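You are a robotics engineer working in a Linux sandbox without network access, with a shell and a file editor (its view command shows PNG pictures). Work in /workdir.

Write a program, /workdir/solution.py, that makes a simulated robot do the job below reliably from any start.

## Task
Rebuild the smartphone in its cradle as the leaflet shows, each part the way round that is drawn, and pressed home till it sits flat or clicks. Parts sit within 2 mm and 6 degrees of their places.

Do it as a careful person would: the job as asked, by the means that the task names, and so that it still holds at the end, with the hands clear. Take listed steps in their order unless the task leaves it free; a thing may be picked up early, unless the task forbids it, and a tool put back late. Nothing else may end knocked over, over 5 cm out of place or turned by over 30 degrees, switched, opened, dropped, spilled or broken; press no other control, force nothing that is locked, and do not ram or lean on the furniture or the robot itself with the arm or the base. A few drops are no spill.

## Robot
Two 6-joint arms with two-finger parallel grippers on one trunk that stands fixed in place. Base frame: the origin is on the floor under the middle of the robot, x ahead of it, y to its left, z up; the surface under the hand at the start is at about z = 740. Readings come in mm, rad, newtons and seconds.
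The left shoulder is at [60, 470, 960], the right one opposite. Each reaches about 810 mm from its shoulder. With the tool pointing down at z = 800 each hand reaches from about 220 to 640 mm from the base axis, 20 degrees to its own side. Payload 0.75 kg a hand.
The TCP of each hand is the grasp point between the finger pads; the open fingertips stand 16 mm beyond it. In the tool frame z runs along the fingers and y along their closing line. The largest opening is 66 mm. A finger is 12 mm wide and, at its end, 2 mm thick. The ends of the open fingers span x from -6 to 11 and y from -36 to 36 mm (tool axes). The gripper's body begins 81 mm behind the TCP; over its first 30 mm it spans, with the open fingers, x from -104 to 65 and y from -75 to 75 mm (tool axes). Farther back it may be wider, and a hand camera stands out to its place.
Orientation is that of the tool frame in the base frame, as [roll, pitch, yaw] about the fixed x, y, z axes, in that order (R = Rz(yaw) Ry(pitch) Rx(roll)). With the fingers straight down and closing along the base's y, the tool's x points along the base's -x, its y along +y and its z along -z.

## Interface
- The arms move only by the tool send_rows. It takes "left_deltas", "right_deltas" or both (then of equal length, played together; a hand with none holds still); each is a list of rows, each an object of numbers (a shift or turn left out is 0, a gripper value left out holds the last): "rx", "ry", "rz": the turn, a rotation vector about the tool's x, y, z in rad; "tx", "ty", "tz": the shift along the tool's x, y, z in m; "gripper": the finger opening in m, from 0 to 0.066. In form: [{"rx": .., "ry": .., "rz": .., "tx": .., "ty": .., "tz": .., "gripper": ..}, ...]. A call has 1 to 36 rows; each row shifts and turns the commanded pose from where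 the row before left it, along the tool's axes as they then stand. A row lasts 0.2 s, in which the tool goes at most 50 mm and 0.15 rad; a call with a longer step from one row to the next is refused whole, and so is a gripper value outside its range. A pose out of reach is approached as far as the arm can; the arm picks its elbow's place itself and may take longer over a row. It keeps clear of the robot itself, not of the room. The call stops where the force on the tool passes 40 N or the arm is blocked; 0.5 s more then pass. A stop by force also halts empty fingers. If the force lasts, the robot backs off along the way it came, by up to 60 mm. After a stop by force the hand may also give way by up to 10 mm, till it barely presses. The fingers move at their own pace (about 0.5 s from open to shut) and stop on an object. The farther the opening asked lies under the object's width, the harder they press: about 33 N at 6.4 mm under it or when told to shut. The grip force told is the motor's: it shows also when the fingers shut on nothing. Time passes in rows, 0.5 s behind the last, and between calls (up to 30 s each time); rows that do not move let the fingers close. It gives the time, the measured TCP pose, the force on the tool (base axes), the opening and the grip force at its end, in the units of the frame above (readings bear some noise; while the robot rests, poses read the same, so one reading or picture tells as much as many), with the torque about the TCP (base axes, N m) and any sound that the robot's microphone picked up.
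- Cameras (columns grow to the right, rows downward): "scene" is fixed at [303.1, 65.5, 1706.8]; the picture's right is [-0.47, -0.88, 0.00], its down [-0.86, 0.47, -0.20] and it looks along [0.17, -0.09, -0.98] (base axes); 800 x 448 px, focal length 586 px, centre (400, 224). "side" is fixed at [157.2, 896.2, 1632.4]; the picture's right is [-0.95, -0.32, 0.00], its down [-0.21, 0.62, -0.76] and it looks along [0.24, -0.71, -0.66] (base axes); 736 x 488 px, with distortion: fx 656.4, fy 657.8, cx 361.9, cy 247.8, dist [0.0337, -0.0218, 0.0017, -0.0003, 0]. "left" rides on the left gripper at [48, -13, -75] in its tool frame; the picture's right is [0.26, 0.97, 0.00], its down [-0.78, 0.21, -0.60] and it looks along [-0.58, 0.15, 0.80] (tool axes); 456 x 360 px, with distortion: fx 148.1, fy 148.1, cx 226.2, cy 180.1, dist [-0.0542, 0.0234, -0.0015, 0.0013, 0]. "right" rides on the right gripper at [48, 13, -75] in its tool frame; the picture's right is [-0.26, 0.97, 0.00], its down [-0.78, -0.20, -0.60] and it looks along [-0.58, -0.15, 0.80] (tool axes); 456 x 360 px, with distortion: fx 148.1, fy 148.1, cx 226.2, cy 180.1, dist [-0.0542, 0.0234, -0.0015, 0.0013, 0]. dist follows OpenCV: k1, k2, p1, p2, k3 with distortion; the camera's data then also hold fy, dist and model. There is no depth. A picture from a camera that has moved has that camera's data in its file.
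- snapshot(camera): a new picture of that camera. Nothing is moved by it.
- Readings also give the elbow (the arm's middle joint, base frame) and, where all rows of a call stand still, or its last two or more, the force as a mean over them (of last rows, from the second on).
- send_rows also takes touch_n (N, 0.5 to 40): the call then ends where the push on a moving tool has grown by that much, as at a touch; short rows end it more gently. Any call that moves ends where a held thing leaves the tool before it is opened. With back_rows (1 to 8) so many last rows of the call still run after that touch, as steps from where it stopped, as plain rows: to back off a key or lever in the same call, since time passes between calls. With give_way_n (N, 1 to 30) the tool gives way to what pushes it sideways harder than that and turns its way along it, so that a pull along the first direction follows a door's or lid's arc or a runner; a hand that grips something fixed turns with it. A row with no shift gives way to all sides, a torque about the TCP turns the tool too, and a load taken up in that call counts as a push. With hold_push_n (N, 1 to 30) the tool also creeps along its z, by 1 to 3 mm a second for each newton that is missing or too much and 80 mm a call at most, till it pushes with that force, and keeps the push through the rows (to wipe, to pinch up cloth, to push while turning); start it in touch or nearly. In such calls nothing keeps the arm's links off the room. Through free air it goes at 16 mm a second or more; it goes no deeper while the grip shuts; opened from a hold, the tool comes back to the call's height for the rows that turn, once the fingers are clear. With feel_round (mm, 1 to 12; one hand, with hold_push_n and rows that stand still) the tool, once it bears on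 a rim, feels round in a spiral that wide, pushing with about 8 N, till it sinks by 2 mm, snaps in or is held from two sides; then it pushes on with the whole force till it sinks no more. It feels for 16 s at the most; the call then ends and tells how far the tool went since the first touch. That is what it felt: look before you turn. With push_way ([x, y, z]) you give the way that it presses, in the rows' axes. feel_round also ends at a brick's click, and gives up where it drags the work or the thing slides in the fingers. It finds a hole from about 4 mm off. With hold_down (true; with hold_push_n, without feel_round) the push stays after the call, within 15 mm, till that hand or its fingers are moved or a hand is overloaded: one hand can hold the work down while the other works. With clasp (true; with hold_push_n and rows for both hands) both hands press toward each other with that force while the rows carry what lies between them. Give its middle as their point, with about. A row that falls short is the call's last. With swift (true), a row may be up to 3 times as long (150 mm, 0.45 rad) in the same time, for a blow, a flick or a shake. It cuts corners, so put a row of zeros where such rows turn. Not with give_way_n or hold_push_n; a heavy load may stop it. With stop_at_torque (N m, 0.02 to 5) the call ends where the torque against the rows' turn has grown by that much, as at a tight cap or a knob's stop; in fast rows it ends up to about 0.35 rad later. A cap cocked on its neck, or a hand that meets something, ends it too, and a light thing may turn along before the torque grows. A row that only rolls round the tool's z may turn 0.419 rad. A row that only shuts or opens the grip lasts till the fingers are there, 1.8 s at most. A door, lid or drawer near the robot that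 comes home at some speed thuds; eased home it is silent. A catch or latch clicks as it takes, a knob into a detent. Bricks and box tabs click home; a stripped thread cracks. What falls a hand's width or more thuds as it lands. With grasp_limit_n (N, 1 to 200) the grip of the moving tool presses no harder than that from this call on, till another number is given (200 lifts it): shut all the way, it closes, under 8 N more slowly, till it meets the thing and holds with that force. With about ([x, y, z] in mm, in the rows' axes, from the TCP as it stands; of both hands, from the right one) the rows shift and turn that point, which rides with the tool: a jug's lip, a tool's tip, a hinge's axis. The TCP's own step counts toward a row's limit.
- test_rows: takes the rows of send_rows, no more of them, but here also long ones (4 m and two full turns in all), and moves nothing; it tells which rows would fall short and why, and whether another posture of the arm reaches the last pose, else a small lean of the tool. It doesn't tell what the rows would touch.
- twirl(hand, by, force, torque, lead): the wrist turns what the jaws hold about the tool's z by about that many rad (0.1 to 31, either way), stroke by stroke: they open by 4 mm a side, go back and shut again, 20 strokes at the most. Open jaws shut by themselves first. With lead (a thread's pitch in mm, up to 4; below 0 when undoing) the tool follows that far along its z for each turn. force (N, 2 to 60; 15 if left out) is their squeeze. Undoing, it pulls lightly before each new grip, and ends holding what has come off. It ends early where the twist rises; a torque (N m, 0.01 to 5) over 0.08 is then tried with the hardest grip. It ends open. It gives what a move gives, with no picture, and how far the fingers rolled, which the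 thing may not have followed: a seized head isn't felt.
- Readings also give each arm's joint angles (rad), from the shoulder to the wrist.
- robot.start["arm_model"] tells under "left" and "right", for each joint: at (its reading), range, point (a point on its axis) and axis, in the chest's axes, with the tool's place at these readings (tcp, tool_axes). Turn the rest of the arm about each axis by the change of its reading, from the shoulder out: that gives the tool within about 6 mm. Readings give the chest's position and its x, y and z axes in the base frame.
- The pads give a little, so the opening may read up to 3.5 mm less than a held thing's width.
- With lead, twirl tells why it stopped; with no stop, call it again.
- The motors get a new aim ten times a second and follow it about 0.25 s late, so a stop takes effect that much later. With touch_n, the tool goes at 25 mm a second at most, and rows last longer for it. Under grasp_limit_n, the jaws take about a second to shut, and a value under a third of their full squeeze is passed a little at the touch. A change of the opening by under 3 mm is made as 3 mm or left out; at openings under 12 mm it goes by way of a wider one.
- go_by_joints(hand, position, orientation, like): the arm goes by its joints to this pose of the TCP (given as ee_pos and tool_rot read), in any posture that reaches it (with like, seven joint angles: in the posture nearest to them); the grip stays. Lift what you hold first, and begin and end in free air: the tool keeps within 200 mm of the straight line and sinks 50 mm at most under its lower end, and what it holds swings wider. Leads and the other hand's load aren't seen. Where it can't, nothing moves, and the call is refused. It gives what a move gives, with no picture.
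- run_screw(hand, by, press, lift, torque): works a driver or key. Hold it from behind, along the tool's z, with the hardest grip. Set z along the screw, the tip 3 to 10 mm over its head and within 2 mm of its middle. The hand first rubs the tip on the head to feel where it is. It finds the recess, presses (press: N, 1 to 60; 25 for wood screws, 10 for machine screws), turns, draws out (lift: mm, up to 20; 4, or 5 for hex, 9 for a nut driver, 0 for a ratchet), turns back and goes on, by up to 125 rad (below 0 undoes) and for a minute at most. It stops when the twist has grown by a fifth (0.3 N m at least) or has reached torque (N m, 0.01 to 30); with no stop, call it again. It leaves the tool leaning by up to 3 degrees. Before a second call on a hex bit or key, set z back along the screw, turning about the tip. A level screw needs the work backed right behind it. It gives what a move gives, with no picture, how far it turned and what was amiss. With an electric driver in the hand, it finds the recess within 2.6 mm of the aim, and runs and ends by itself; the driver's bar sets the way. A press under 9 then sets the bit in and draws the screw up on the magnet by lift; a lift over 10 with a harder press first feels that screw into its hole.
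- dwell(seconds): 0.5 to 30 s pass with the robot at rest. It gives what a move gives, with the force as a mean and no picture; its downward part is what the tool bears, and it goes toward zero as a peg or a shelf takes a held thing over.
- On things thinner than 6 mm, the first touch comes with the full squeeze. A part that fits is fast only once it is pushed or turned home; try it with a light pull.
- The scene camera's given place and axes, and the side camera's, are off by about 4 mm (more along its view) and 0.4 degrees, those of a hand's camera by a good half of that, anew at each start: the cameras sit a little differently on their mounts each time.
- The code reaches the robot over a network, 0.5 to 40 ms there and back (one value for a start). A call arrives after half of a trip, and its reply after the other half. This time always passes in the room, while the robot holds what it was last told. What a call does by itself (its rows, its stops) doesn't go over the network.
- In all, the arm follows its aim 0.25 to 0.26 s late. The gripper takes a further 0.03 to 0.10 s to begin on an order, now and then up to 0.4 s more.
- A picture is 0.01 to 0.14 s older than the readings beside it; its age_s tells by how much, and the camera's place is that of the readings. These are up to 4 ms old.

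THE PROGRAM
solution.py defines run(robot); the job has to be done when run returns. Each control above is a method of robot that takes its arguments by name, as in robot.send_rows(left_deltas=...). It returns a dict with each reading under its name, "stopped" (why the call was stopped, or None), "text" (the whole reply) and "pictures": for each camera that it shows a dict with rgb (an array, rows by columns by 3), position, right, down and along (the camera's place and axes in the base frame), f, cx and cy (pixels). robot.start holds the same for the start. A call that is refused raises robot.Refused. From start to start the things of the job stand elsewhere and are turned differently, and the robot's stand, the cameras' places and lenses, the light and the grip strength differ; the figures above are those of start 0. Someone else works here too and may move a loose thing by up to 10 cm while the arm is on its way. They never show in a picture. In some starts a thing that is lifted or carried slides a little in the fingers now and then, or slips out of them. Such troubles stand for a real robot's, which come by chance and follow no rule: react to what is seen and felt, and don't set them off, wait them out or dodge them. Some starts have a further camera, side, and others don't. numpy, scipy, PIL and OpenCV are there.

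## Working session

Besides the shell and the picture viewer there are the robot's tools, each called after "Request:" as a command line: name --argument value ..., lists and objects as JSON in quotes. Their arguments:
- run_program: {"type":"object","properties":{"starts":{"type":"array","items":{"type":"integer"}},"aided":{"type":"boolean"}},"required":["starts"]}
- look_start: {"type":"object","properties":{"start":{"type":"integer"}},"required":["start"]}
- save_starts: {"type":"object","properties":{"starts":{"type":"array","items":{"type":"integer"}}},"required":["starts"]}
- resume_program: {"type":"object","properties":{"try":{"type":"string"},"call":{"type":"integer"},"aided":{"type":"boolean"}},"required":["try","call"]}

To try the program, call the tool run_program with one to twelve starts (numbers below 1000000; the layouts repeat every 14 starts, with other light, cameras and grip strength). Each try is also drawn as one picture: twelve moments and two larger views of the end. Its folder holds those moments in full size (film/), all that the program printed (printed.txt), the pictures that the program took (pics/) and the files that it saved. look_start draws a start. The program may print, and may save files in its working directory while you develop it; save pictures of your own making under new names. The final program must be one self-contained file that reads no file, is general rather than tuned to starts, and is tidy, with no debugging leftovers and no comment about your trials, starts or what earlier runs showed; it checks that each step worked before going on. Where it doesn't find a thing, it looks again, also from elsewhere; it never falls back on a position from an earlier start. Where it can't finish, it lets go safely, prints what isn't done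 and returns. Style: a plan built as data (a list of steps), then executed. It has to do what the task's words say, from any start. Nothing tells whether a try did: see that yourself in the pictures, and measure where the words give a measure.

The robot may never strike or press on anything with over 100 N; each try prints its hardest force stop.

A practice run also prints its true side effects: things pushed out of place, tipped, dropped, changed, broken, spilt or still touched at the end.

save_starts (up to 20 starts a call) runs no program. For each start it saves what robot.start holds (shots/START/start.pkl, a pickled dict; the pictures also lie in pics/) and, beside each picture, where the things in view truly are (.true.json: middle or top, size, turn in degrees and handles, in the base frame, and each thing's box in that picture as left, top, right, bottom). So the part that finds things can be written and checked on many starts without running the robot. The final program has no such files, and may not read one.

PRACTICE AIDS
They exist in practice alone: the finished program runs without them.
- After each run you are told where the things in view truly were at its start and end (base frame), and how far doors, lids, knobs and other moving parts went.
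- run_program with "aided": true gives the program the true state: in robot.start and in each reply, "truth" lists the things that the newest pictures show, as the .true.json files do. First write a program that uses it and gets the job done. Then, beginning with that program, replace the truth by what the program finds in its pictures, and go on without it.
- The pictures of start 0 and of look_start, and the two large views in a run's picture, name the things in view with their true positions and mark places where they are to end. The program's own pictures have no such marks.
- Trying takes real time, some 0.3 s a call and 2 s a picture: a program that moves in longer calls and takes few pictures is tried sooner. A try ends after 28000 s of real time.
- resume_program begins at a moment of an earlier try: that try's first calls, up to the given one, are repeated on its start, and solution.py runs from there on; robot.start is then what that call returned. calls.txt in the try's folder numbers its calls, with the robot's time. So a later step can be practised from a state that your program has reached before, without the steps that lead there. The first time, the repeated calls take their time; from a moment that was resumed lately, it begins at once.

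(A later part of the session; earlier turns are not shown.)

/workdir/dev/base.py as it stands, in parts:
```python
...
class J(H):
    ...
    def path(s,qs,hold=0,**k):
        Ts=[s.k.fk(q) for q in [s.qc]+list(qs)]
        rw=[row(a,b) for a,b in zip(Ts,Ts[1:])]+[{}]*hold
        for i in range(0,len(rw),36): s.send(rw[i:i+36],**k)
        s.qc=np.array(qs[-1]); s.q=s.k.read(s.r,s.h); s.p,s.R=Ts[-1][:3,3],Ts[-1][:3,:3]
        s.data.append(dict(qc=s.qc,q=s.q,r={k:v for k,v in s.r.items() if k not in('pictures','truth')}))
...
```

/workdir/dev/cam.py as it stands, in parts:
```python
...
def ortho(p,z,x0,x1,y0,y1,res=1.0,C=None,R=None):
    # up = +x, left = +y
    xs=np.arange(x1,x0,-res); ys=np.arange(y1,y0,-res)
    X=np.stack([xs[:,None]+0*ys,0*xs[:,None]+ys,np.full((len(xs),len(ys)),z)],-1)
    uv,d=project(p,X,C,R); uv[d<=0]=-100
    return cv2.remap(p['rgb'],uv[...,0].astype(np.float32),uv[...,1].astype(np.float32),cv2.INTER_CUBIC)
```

```bash
cd /workdir; ls; ls dev tmp runs; cat dev/base.py dev/kin.py dev/cam.py
```

```text
dev
pics
runs
shots
solution.py
start0
tmp
dev:
__pycache__
base.py
cam.py
kin.py
plot.py

runs:
002_start5
003_start0
004_start14
005_start14
006_start14
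007_start14
008_start14

tmp:
a.png
b.png
c.png
mont.py
p1.py
p2.py
p3.py
v.py
import numpy as np, pickle, time, os
from scipy.spatial.transform import Rotation as Rot
np.set_printoptions(precision=2, suppress=True, linewidth=200)
def pose(r,h):
    return np.array(r[h+'_ee_pos'],float), Rot.from_euler('xyz',r[h+'_tool_rot']).as_matrix()
def down(yaw=0.0,pitch=0.0):
    return Rot.from_euler('z',yaw,degrees=True).as_matrix()@Rot.from_euler('y',-pitch,degrees=True).as_matrix()@np.diag([-1.,1,-1])
def rows(p0,R0,p1,R1,step=40,astep=0.12):
    rv=Rot.from_matrix(R0.T@R1).as_rotvec()
    n=max(1,int(np.ceil(max(np.linalg.norm(p1-p0)/step,np.linalg.norm(rv)/astep))))
    out=[];R=R0
    for i in range(n):
        t=R.T@((p1-p0)/n)/1000
        out.append(dict(tx=t[0],ty=t[1],tz=t[2],rx=rv[0]/n,ry=rv[1]/n,rz=rv[2]/n))
        R=R@Rot.from_rotvec(rv/n).as_matrix()
    return out
class H:
    def __init__(s,robot,h):
        s.robot,s.h=robot,h; s.r=robot.start; s.p,s.R=pose(s.r,h); s.log=[]
    def send(s,rw,**k):
        s.r=s.robot.send_rows(**{s.h+'_deltas':rw},**k); return s.r
    def go(s,p,R,settle=2,step=40,**k):
        p=np.array(p,float)
        rw=rows(s.p,s.R,p,R,step)+[{}]*settle
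        for i in range(0,len(rw),36): s.send(rw[i:i+36],**k)
        s.p,s.R=p,R
        s.show('go')
    def show(s,tag):
        r=s.r;h=s.h
        p,R=pose(r,h)
        print(tag,h,r['time_s'],s.p,p-s.p,np.degrees(Rot.from_matrix(R@s.R.T).as_rotvec()),r[h+'_wrist_force'],r['stopped'])
    def snap(s,tag,cam=None):
        cam=cam or s.h
        r=s.robot.snapshot(camera=cam)
        s.log.append(dict(tag=tag,cam=cam,pic=r['pictures'][cam],read={k:v for k,v in s.r.items() if k not in('pictures',)},cmd=(s.p,s.R),truth=r.get('truth')))
        return r['pictures'][cam]
from kin import *
def row(A,B):
    D=np.linalg.inv(A)@B; t=D[:3,3]/1000; v=Rot.from_matrix(D[:3,:3]).as_rotvec()
    return dict(tx=t[0],ty=t[1],tz=t[2],rx=v[0],ry=v[1],rz=v[2])
class J(H):
    def __init__(s,robot,h):
        H.__init__(s,robot,h); s.k=Kin(robot.start,h); s.qc=s.k.read(s.r,h); s.q=s.qc.copy(); s.data=[]
    def path(s,qs,hold=0,**k):
        Ts=[s.k.fk(q) for q in [s.qc]+list(qs)]
        rw=[row(a,b) for a,b in zip(Ts,Ts[1:])]+[{}]*hold
        for i in range(0,len(rw),36): s.send(rw[i:i+36],**k)
        s.qc=np.array(qs[-1]); s.q=s.k.read(s.r,s.h); s.p,s.R=Ts[-1][:3,3],Ts[-1][:3,:3]
        s.data.append(dict(qc=s.qc,q=s.q,r={k:v for k,v in s.r.items() if k not in('pictures','truth')}))
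    def goq(s,q,hold=2,step=35,**k):
        n=1
        while True:
            qs=[s.qc+(q-s.qc)*(i+1)/n for i in range(n)]
            Ts=[s.k.fk(x) for x in [s.qc]+qs]
            rw=[row(a,b) for a,b in zip(Ts,Ts[1:])]
            if all(np.linalg.norm([r['tx'],r['ty'],r['tz']])<step/1000 and np.linalg.norm([r['rx'],r['ry'],r['rz']])<0.14 for r in rw): break
            n+=1
        s.path(qs,hold,**k)
    def goT(s,p,R,seed=None,**k):
        q,e=s.k.ik(T_(R,np.array(p,float)),s.qc if seed is None else seed)
        if e>0.5: print('IK short',p,e); return False
        s.goq(q,**k); return True
import numpy as np
from scipy.spatial.transform import Rotation as Rot
def skew(w): return np.array([[0,-w[2],w[1]],[w[2],0,-w[0]],[-w[1],w[0],0.]])
def rot(v):
    a=np.linalg.norm(v)
    if a<1e-12: return np.eye(3)
    K=skew(np.asarray(v)/a); return np.eye(3)+np.sin(a)*K+(1-np.cos(a))*K@K
def T_(R,p):
    T=np.eye(4);T[:3,:3]=R;T[:3,3]=p;return T
IDX=[0,1,3,4,5,6]
class Kin:
    def __init__(s,start,h):
        m=start['arm_model'][h]; c=np.array([0,0,960.])
        s.at=np.array(m['at'])[IDX]; s.pt=np.array(m['point'])[IDX]+c
        s.ax=np.array(m['axis'])[IDX]; s.ax/=np.linalg.norm(s.ax,axis=1)[:,None]
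        s.rng=np.array(m['range'])[IDX]
        U,_,V=np.linalg.svd(np.array(m['tool_axes']).T)
        s.T0=T_(U@V,np.array(m['tcp'])+c)
    def fk(s,q,jac=False):
        T=np.eye(4); P=[];A=[]
        for i in range(6):
            P.append(T[:3,:3]@s.pt[i]+T[:3,3]);A.append(T[:3,:3]@s.ax[i])
            R=rot(s.ax[i]*(q[i]-s.at[i])); T=T@T_(R,s.pt[i]-R@s.pt[i])
        T=T@s.T0
        if not jac: return T
        P=np.array(P);A=np.array(A)
        return T,np.vstack([np.cross(A,T[:3,3]-P).T,A.T]),P,A
    def ik(s,T,q):
        q=np.array(q,float)
        for i in range(60):
            F,J,_,_=s.fk(q,True)
            e=np.r_[T[:3,3]-F[:3,3],200*Rot.from_matrix(T[:3,:3]@F[:3,:3].T).as_rotvec()]
            J[3:]*=200
            d=np.linalg.solve(J.T@J+4*np.eye(6),J.T@e)
            d*=min(1,0.3/max(abs(d).max(),1e-9))
            q=np.clip(q+d,s.rng[:,0],s.rng[:,1])
            if abs(d).max()<1e-6: break
        return q,np.linalg.norm(e)
    def read(s,r,h):
        q0=np.array(r[h+'_joint angles'])[IDX]; q=q0.copy()
        p=np.array(r[h+'_ee_pos']); R=Rot.from_euler('xyz',r[h+'_tool_rot']).as_matrix(); el=np.array(r[h+'_elbow'])
        for i in range(2):
            F,J,P,A=s.fk(q,True)
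            Je=np.zeros((3,6)); Je[:,:2]=np.cross(A[:2],P[2]-P[:2]).T
            M=np.vstack([J[:3]/.08,J[3:]/.0005,Je/.08,np.eye(6)/.0007])
            e=np.r_[(p-F[:3,3])/.08,Rot.from_matrix(R@F[:3,:3].T).as_rotvec()/.0005,(el-P[2])/.08,(q0-q)/.0007]
            d=np.linalg.lstsq(M,e,rcond=None)[0]; q=q+d
        s.res=e-M@d
        return q
import numpy as np, cv2
def camR(p): return np.array([p['right'],p['down'],p['along']],float).T
def project(p,X,C=None,R=None):
    R=camR(p) if R is None else R
    C=np.array(p['position']) if C is None else C
    Y=(np.asarray(X,float)-C)@R
    x,y=Y[...,0]/Y[...,2],Y[...,1]/Y[...,2]
    if 'dist' in p:
        k1,k2,p1,p2,k3=p['dist']; r2=x*x+y*y; g=1+k1*r2+k2*r2*r2
        x,y=x*g+2*p1*x*y+p2*(r2+2*x*x), y*g+p1*(r2+2*y*y)+2*p2*x*y
    return np.stack([p['f']*x+p['cx'],p.get('fy',p['f'])*y+p['cy']],-1),Y[...,2]
def ortho(p,z,x0,x1,y0,y1,res=1.0,C=None,R=None):
    # up = +x, left = +y
    xs=np.arange(x1,x0,-res); ys=np.arange(y1,y0,-res)
    X=np.stack([xs[:,None]+0*ys,0*xs[:,None]+ys,np.full((len(xs),len(ys)),z)],-1)
    uv,d=project(p,X,C,R); uv[d<=0]=-100
    return cv2.remap(p['rgb'],uv[...,0].astype(np.float32),uv[...,1].astype(np.float32),cv2.INTER_CUBIC)
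```

View /workdir/start0/pics/000_scene.png

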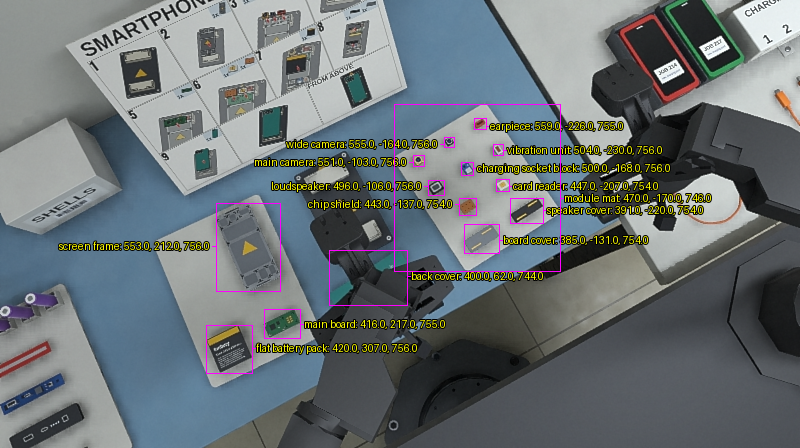

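```bash
cd /workdir; cat tmp/v.py; python3 -c "
import pickle,numpy as np
np.set_printoptions(precision=1,suppress=True)
L=pickle.load(open('runs/004_start14/log.pkl','rb'))
for i,l in enumerate(L): print(i,l['tag'],l['cam'],np.array(l['pic']['position']),np.round(l['pic']['along'],2))
"; python3 tmp/v.py runs/004_start14/log.pkl "[0,2,4,6]" 2 2
```

```text
import pickle,sys,cv2,numpy as np
def view(log,idx,out,scale=2,cols=2,crop=(0,0,456,360)):
    ims=[]
    for i in idx:
        im=log[i]['pic']['rgb'][crop[1]:crop[3],crop[0]:crop[2],::-1]
        im=cv2.resize(im[::-1,::-1],None,fx=scale,fy=scale,interpolation=cv2.INTER_CUBIC)
        cv2.putText(im,f"{i} {log[i]['tag']}",(3,14),0,0.5,(0,255,255),1)
        ims.append(im)
    while len(ims)%cols: ims.append(ims[0]*0)
    cv2.imwrite(out,np.vstack([np.hstack(ims[i:i+cols]) for i in range(0,len(ims),cols)]))
if __name__=='__main__':
    log=pickle.load(open(sys.argv[1],'rb'))
    view(log,eval(sys.argv[2]),'tmp/a.png',float(sys.argv[3]),int(sys.argv[4]),eval(sys.argv[5]) if len(sys.argv)>5 else (0,0,456,360))
0 520,212,880,0,0 left [470.4 199.1 955.9] [ 0.6  0.1 -0.8]
1 540,212,800,0,0 left [488.8 194.9 876.3] [ 0.6  0.1 -0.8]
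2 580,212,795,0,0 left [530.6 196.7 870.1] [ 0.6  0.1 -0.8]
3 560,212,795,-30,25 left [487.8 236.5 834.5] [ 0.8 -0.3 -0.5]
4 610,212,795,0,30 left [531.1 199.4 835.9] [ 0.9  0.2 -0.4]
5 553,190,795,-90,0 left [540.9 237.3 871. ] [ 0.1 -0.6 -0.8]
6 553,170,795,-90,25 left [537.3 239.9 831.5] [ 0.1 -0.9 -0.5]
7 590,170,795,-90,25 left [575.9 240.1 840.6] [ 0.1 -0.9 -0.5]
8 510,170,795,-90,25 left [494.4 243.5 833.9] [ 0.1 -0.9 -0.5]
9 460,217,795,0,0 left [411.8 203.8 866.3] [ 0.6  0.1 -0.8]
10 450,217,795,0,25 left [376.3 203.  838. ] [ 0.8  0.2 -0.5]
11 460,307,795,0,0 left [409.4 289.2 870. ] [ 0.6  0.1 -0.8]
12 460,300,850,0,0 left [410.7 288.  916.6] [ 0.6  0.1 -0.8]
13 440,62,795,0,0 left [391.6  49.1 870.4] [ 0.6  0.1 -0.8]
14 440,62,840,0,0 left [391.8  49.7 901.9] [ 0.6  0.2 -0.8]
15 540,43,860,0,0 left [439.9  37.9 919.2] [ 0.6  0.2 -0.8]
16 530,43,805,0,0 left [430.8  38.9 870.5] [ 0.6  0.1 -0.8]
17 580,43,805,0,0 left [443.8  36.5 865.8] [ 0.6  0.2 -0.8]
18 530,43,805,0,25 left [365.   46.8 827.4] [ 0.8  0.2 -0.5]
19 610,43,805,0,30 left [445.1  40.  836.5] [ 0.9  0.2 -0.4]
20 546,10,805,-90,0 left [450.4  67.1 872.3] [ 0.2 -0.6 -0.8]
21 490,0,805,-90,25 left [386.5  89.1 828.5] [ 0.1 -0.8 -0.5]
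22 600,0,805,-90,25 left [499.1  83.6 842.1] [ 0.1 -0.9 -0.5]
23 leaf 690,210,900 left [514.9 203.5 896.2] [1.  0.1 0. ]
24 leaf 690,110,900 left [514.  108.6 892.3] [1.  0.2 0. ]
25 leaf 690,30,900 left [513.3  26.2 892.7] [1.  0.1 0. ]
26 leaf 720,210,975 left [545.9 207.7 955.8] [ 1.   0.2 -0. ]
27 leaf 720,110,975 left [543.  108.2 966.3] [ 1.   0.2 -0. ]
28 leaf 720,30,975 left [543.9  27.9 966.7] [1.  0.1 0. ]
29 leaf 660,200,840 left [483.6 195.5 827.5] [ 1.   0.1 -0. ]
30 mat right [ 430.1 -155.   976.6] [ 0.6 -0.2 -0.8]
31 480,-170,830,0,0 right [ 433.1 -154.6  909.3] [ 0.6 -0.1 -0.8]
32 430,-140,795,0,0 right [ 383.7 -127.6  869.7] [ 0.6 -0.1 -0.8]
33 430,-210,795,0,0 right [ 382.2 -196.   863.2] [ 0.6 -0.2 -0.8]
34 490,-170,795,0,0 right [ 440.2 -155.2  871.8] [ 0.6 -0.2 -0.8]
35 540,-130,795,0,0 right [ 494.4 -116.7  870.6] [ 0.6 -0.2 -0.8]
36 540,-200,795,0,0 right [ 493.9 -187.2  860.7] [ 0.6 -0.2 -0.8]
37 585,-130,795,0,25 right [ 510.5 -118.7  844.1] [ 0.9 -0.1 -0.5]
38 585,-200,795,0,25 right [ 510.7 -188.3  832.1] [ 0.8 -0.2 -0.5]
39 530,-130,795,0,25 right [ 455.3 -119.6  833.4] [ 0.8 -0.2 -0.5]
40 530,-200,795,0,25 right [ 456.4 -185.7  835.9] [ 0.8 -0.2 -0.5]
41 475,-170,795,0,25 right [ 402.6 -157.2  834.4] [ 0.9 -0.2 -0.5]
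42 420,-140,795,0,25 right [ 346.3 -128.4  835.5] [ 0.9 -0.2 -0.5]
43 420,-210,795,0,25 right [ 346.5 -196.7  839.4] [ 0.9 -0.2 -0.5]
44 470,-150,795,90,25 right [ 455.3 -222.5  843.8] [ 0.1  0.9 -0.5]
45 530,-150,795,90,25 right [ 516.  -222.9  842.3] [ 0.1  0.9 -0.5]
46 leaf 690,-90,900 right [600.1 -76.  902.4] [ 1.  -0.1  0. ]
47 leaf 690,10,900 right [600.1 -75.9 902.8] [ 1.  -0.1  0. ]
48 leaf 720,-90,975 right [ 632.9 -174.7  962.3] [ 1.  -0.2 -0. ]
49 leaf 720,10,975 right [ 628.8 -132.3  976.6] [ 1.  -0.1  0. ]
50 leaf 660,-90,840 right [ 566.4 -232.   831.9] [ 1.  -0.1 -0. ]
51 leaf 660,10,840 right [ 567.5 -133.9  842.9] [ 1.  -0.1  0. ]
52 scene scene [ 136.7 -670.3 1115.1] [ 0.4  0.8 -0.3]
53 side side [ 251.1  538.1 1520.1] [ 0.3 -0.5 -0.8]
```

View /workdir/tmp/a.png

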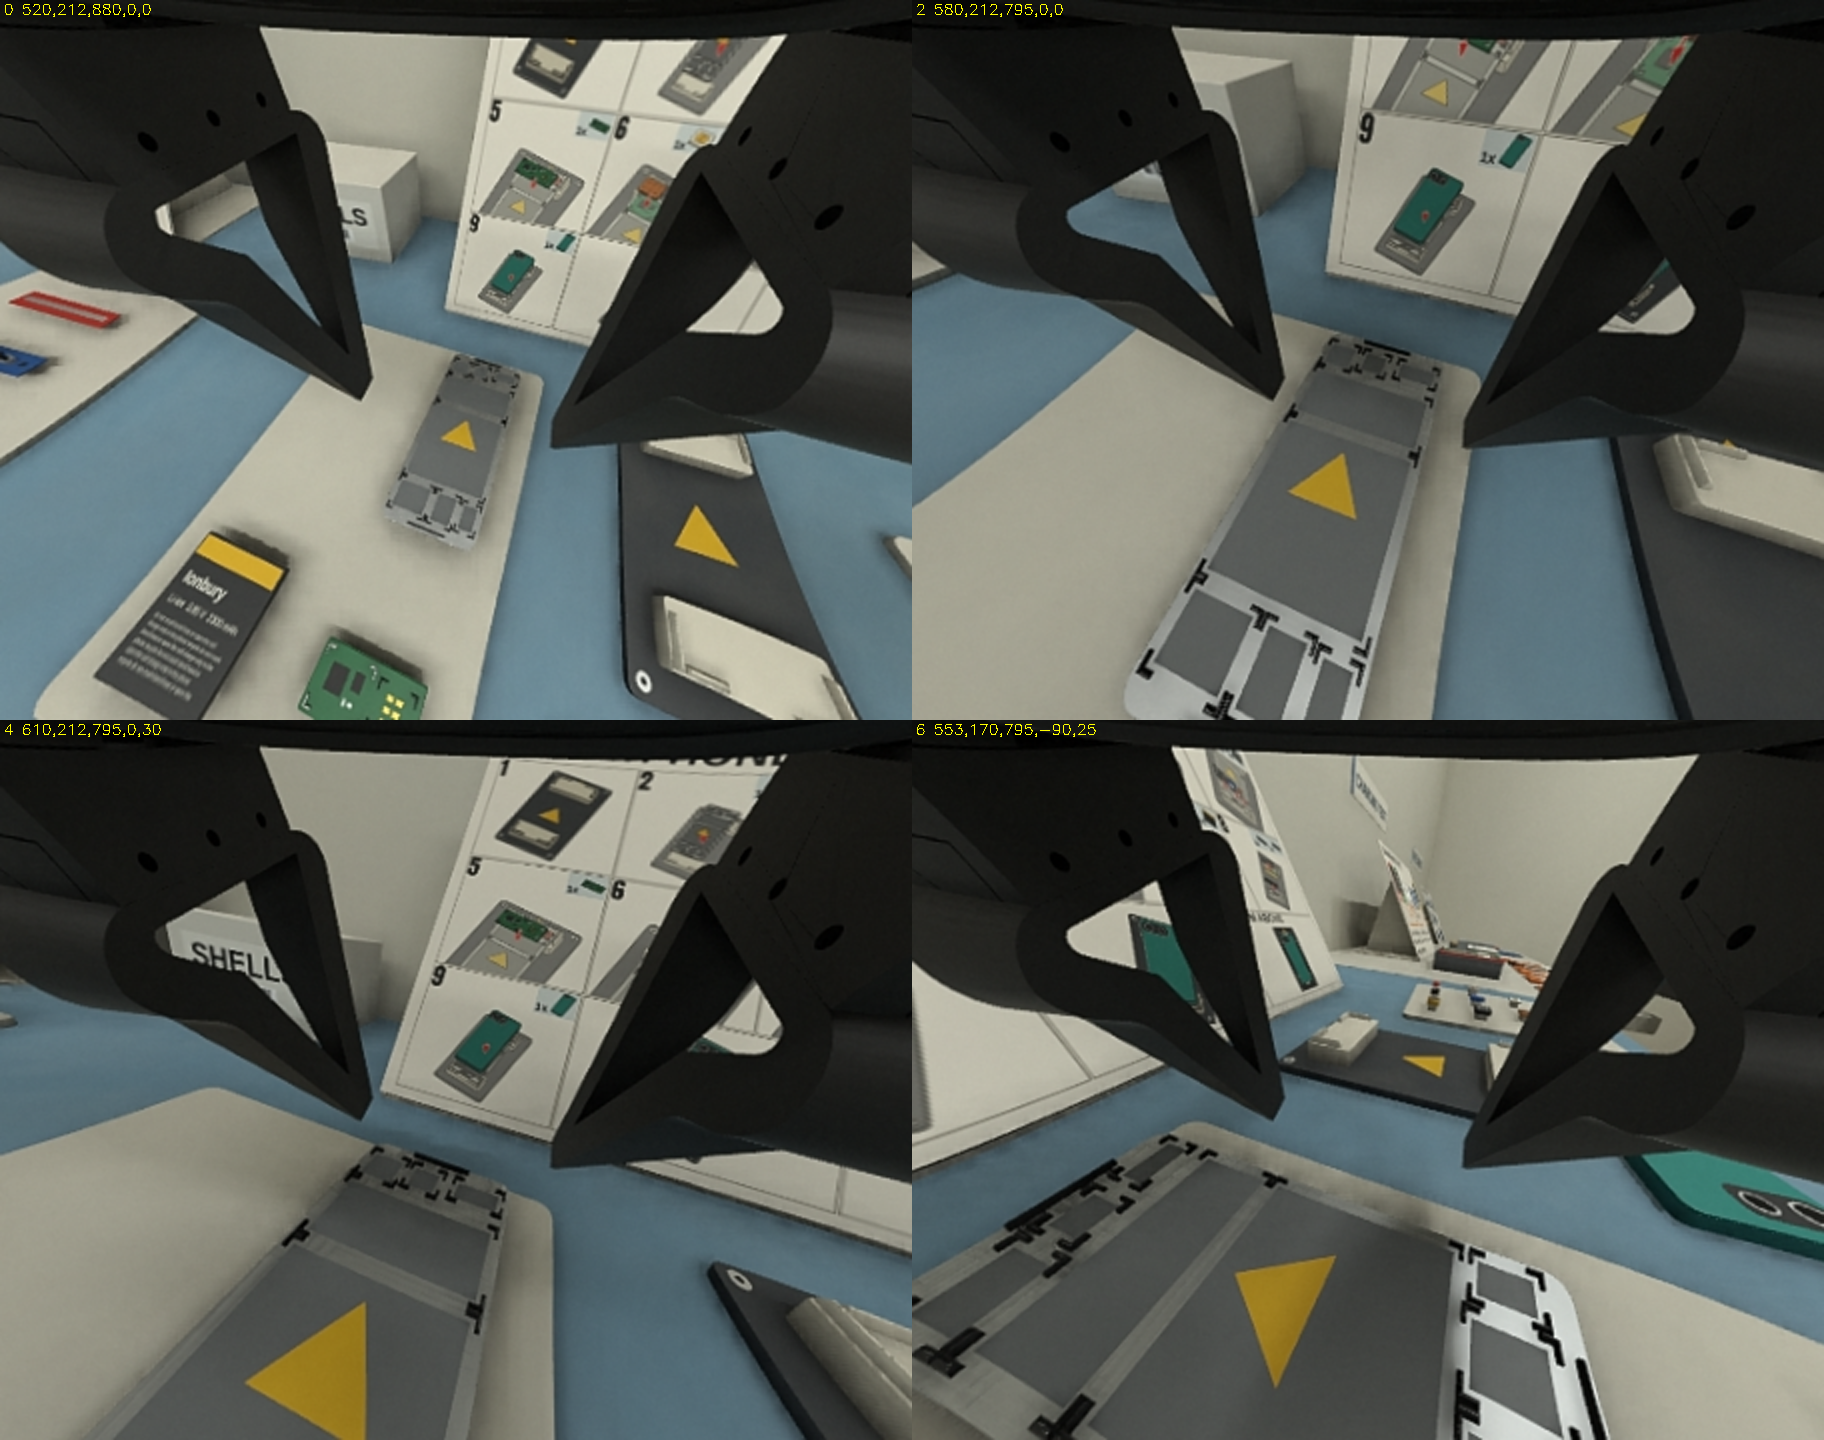

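```bash
cd /workdir; python3 -c "
import pickle,numpy as np
np.set_printoptions(precision=1,suppress=True)
for f in ['005','008']:
  L=pickle.load(open('runs/%s_start14/log.pkl'%f,'rb'))
  print(len(L))
  for i,l in enumerate(L[:4]): print(i,l['tag'],l['cam'],np.array(l['pic']['position']),np.round(l['pic']['along'],2),l['cmd'][0])
print(L[0]['pic'].keys(), L[0]['read'].keys())
"; python3 tmp/v.py runs/008_start14/log.pkl "[0]" 3.5 1; cat shots/0/pics/000_scene.true.json | head -c 2500; ls shots/0/pics runs/008_start14
```

```text
54
0 a left [517.5  55.9 963.8] [-0.  -0.2 -1. ] [520.  45. 870.]
1 scene scene [ 136.7 -670.3 1115.1] [ 0.4  0.8 -0.3] [520.  45. 870.]
2 side side [ 251.1  538.1 1520.1] [ 0.3 -0.5 -0.8] [520.  45. 870.]
3 a left [580.   55.2 908.7] [-0.  -0.1 -1. ] [585.  45. 820.]
40
0 none left [569.6  54.9 888.5] [-0.  -0.1 -1. ] [575.  45. 815.]
1 none left [569.2  55.5 904.1] [-0.  -0.2 -1. ] [575.  45. 815.]
2 none left [572.3  56.8 903.5] [-0.  -0.1 -1. ] [575.  45. 815.]
3 none left [571.9  56.6 892.9] [-0.  -0.1 -1. ] [575.  45. 815.]
dict_keys(['position', 'right', 'down', 'along', 'f', 'cx', 'cy', 'fy', 'dist', 'model', 'age_s', 'rgb']) dict_keys(['stopped', 'text', 'time_s', 'left_ee_pos', 'left_tool_rot', 'left_wrist_force', 'left_wrist_torque', 'left_grip_width', 'left_grasp_force', 'left_joint angles', 'left_elbow', 'right_ee_pos', 'right_tool_rot', 'right_wrist_force', 'right_wrist_torque', 'right_grip_width', 'right_grasp_force', 'right_joint angles', 'right_elbow', "left joints allow a turn about the tool's z of", 'chest position', 'chest axes', 'truth'])
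{"time_s": 0.0, "things": [{"name": "screen frame", "centre": [553.0, 212.0, 756.0], "size": [60.0, 136.0, 7.0], "yaw": -92.0, "tilt": 0, "foot_top_z": [753.0, 760.0], "box": [216, 203, 280, 291]}, {"name": "earpiece", "centre": [559.0, -226.0, 755.0], "size": [18.0, 10.0, 5.0], "yaw": -86.0, "tilt": 0, "foot_top_z": [753.0, 758.0], "box": [474, 118, 486, 129]}, {"name": "loudspeaker", "centre": [496.0, -106.0, 756.0], "size": [22.0, 18.0, 5.0], "yaw": -86.0, "tilt": 0, "foot_top_z": [753.0, 758.0], "box": [428, 180, 444, 195]}, {"name": "vibration unit", "centre": [504.0, -230.0, 756.0], "size": [11.0, 16.0, 5.0], "yaw": -86.0, "tilt": 0, "foot_top_z": [753.0, 758.0], "box": [493, 144, 503, 155]}, {"name": "main board", "centre": [416.0, 217.0, 755.0], "size": [53.0, 24.0, 4.0], "yaw": -92.0, "tilt": 0, "foot_top_z": [753.0, 757.0], "box": [264, 309, 300, 338]}, {"name": "flat battery pack", "centre": [420.0, 307.0, 756.0], "size": [53.0, 56.0, 5.0], "yaw": -92.0, "tilt": 0, "foot_top_z": [753.0, 758.0], "box": [206, 325, 252, 373]}, {"name": "main camera", "centre": [551.0, -103.0, 756.0], "size": [14.0, 14.0, 7.0], "yaw": -86.0, "tilt": 0, "foot_top_z": [753.0, 760.0], "box": [413, 155, 424, 166]}, {"name": "wide camera", "centre": [555.0, -164.0, 756.0], "size": [12.0, 12.0, 6.0], "yaw": -86.0, "tilt": 0, "foot_top_z": [753.0, 759.0], "box": [444, 137, 454, 147]}, {"name": "charging socket block", "centre": [500.0, -168.0, 756.0], "size": [14.0, 18.0, 5.0], "yaw": -86.0, "tilt": 0, "foot_top_z": [753.0, 758.0], "box": [461, 162, 473, 175]}, {"name": "chip shield", "centre": [443.0, -137.0, 754.0], "size": [24.0, 18.0, 3.0], "yaw": -86.0, "tilt": 0, "foot_top_z": [753.0, 756.0], "box": [459, 198, 476, 215]}, {"name": "card reader", "centre": [447.0, -207.0, 754.0], "size":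 [17.0, 14.0, 3.0], "yaw": -86.0, "tilt": 0, "foot_top_z": [753.0, 756.0], "box": [496, 179, 509, 191]}, {"name": "board cover", "centre": [385.0, -131.0, 754.0], "size": [55.0, 24.0, 2.0], "yaw": -86.0, "tilt": 0, "foot_top_z": [753.0, 754.0], "box": [464, 224, 499, 253]}, {"name": "speaker cover", "centre": [391.0, -220.0, 754.0], "size": [55.0, 18.0, 2.0], "yaw": -86.0, "tilt": 0, "foot_top_z": [753.0, 754.0], "box": [510, 198, 543, 223]}, {"name": "back cover", "centre": [400.0, 62.0, 744.0], "size": [60.0, 136.0, 9.0], "yaw": 5.0, "tilt": 0, "foot_top_z": [740.0, 749.0], "box": [329, 250, 407, 305]}, {"name": "module mat", "centre": [470.0, -170.0, 746.0], "size": [190.0, 230.0, 1runs/008_start14:
calls.txt
film
film.png
log.pkl
pics
printed.txt
solution.py

shots/0/pics:
000_left.json
000_left.png
000_left.true.json
000_right.json
000_right.png
000_right.true.json
000_scene.json
000_scene.png
000_scene.true.json
000_side.json
000_side.png
000_side.true.json
```

View /workdir/tmp/a.png

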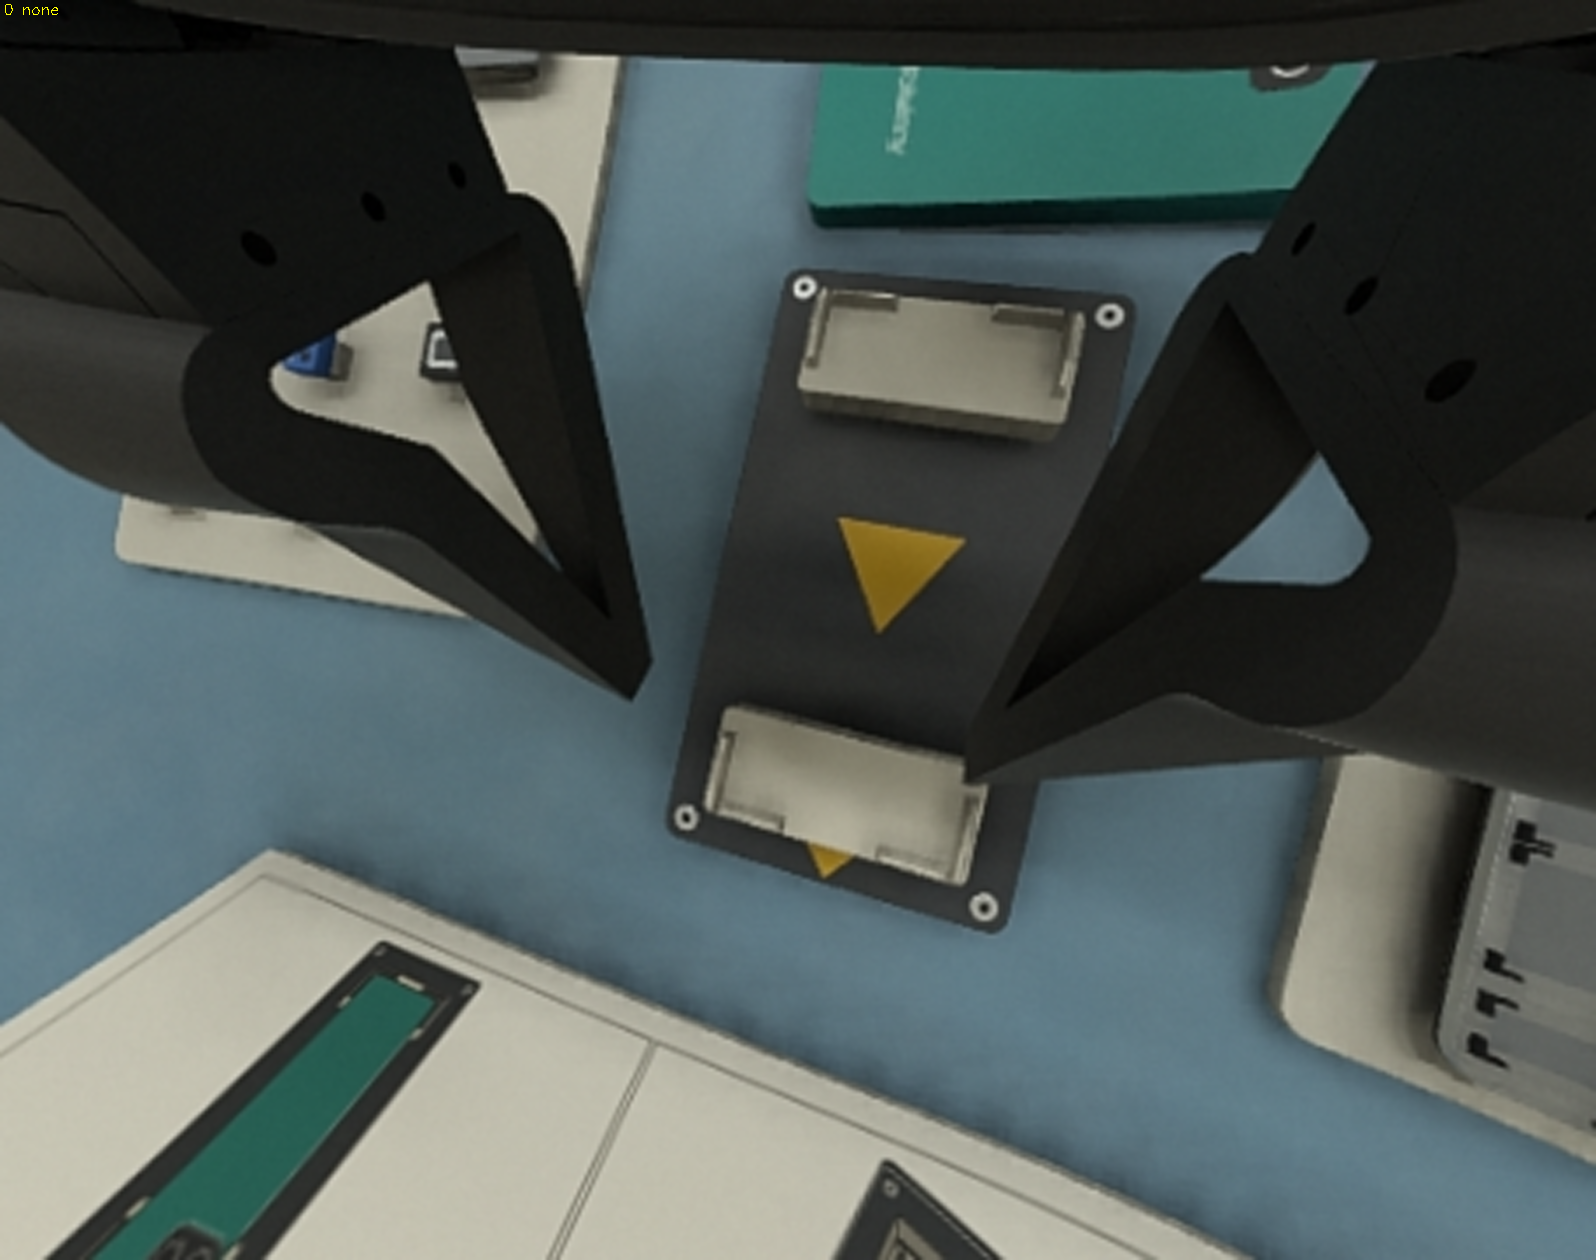

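```bash
cd /workdir
cat > tmp/o1.py <<'E'
import sys,pickle; sys.path.insert(0,'dev')
from cam import *
L=pickle.load(open('runs/004_start14/log.pkl','rb'))
ims=[]
for i in [1,2,5]:
    ims.append(ortho(L[i]['pic'],758,470,640,165,265,0.2)[...,::-1])
cv2.imwrite('tmp/a.png',np.hstack(ims))
E
python3 tmp/o1.py
```

```text
(no output)
```

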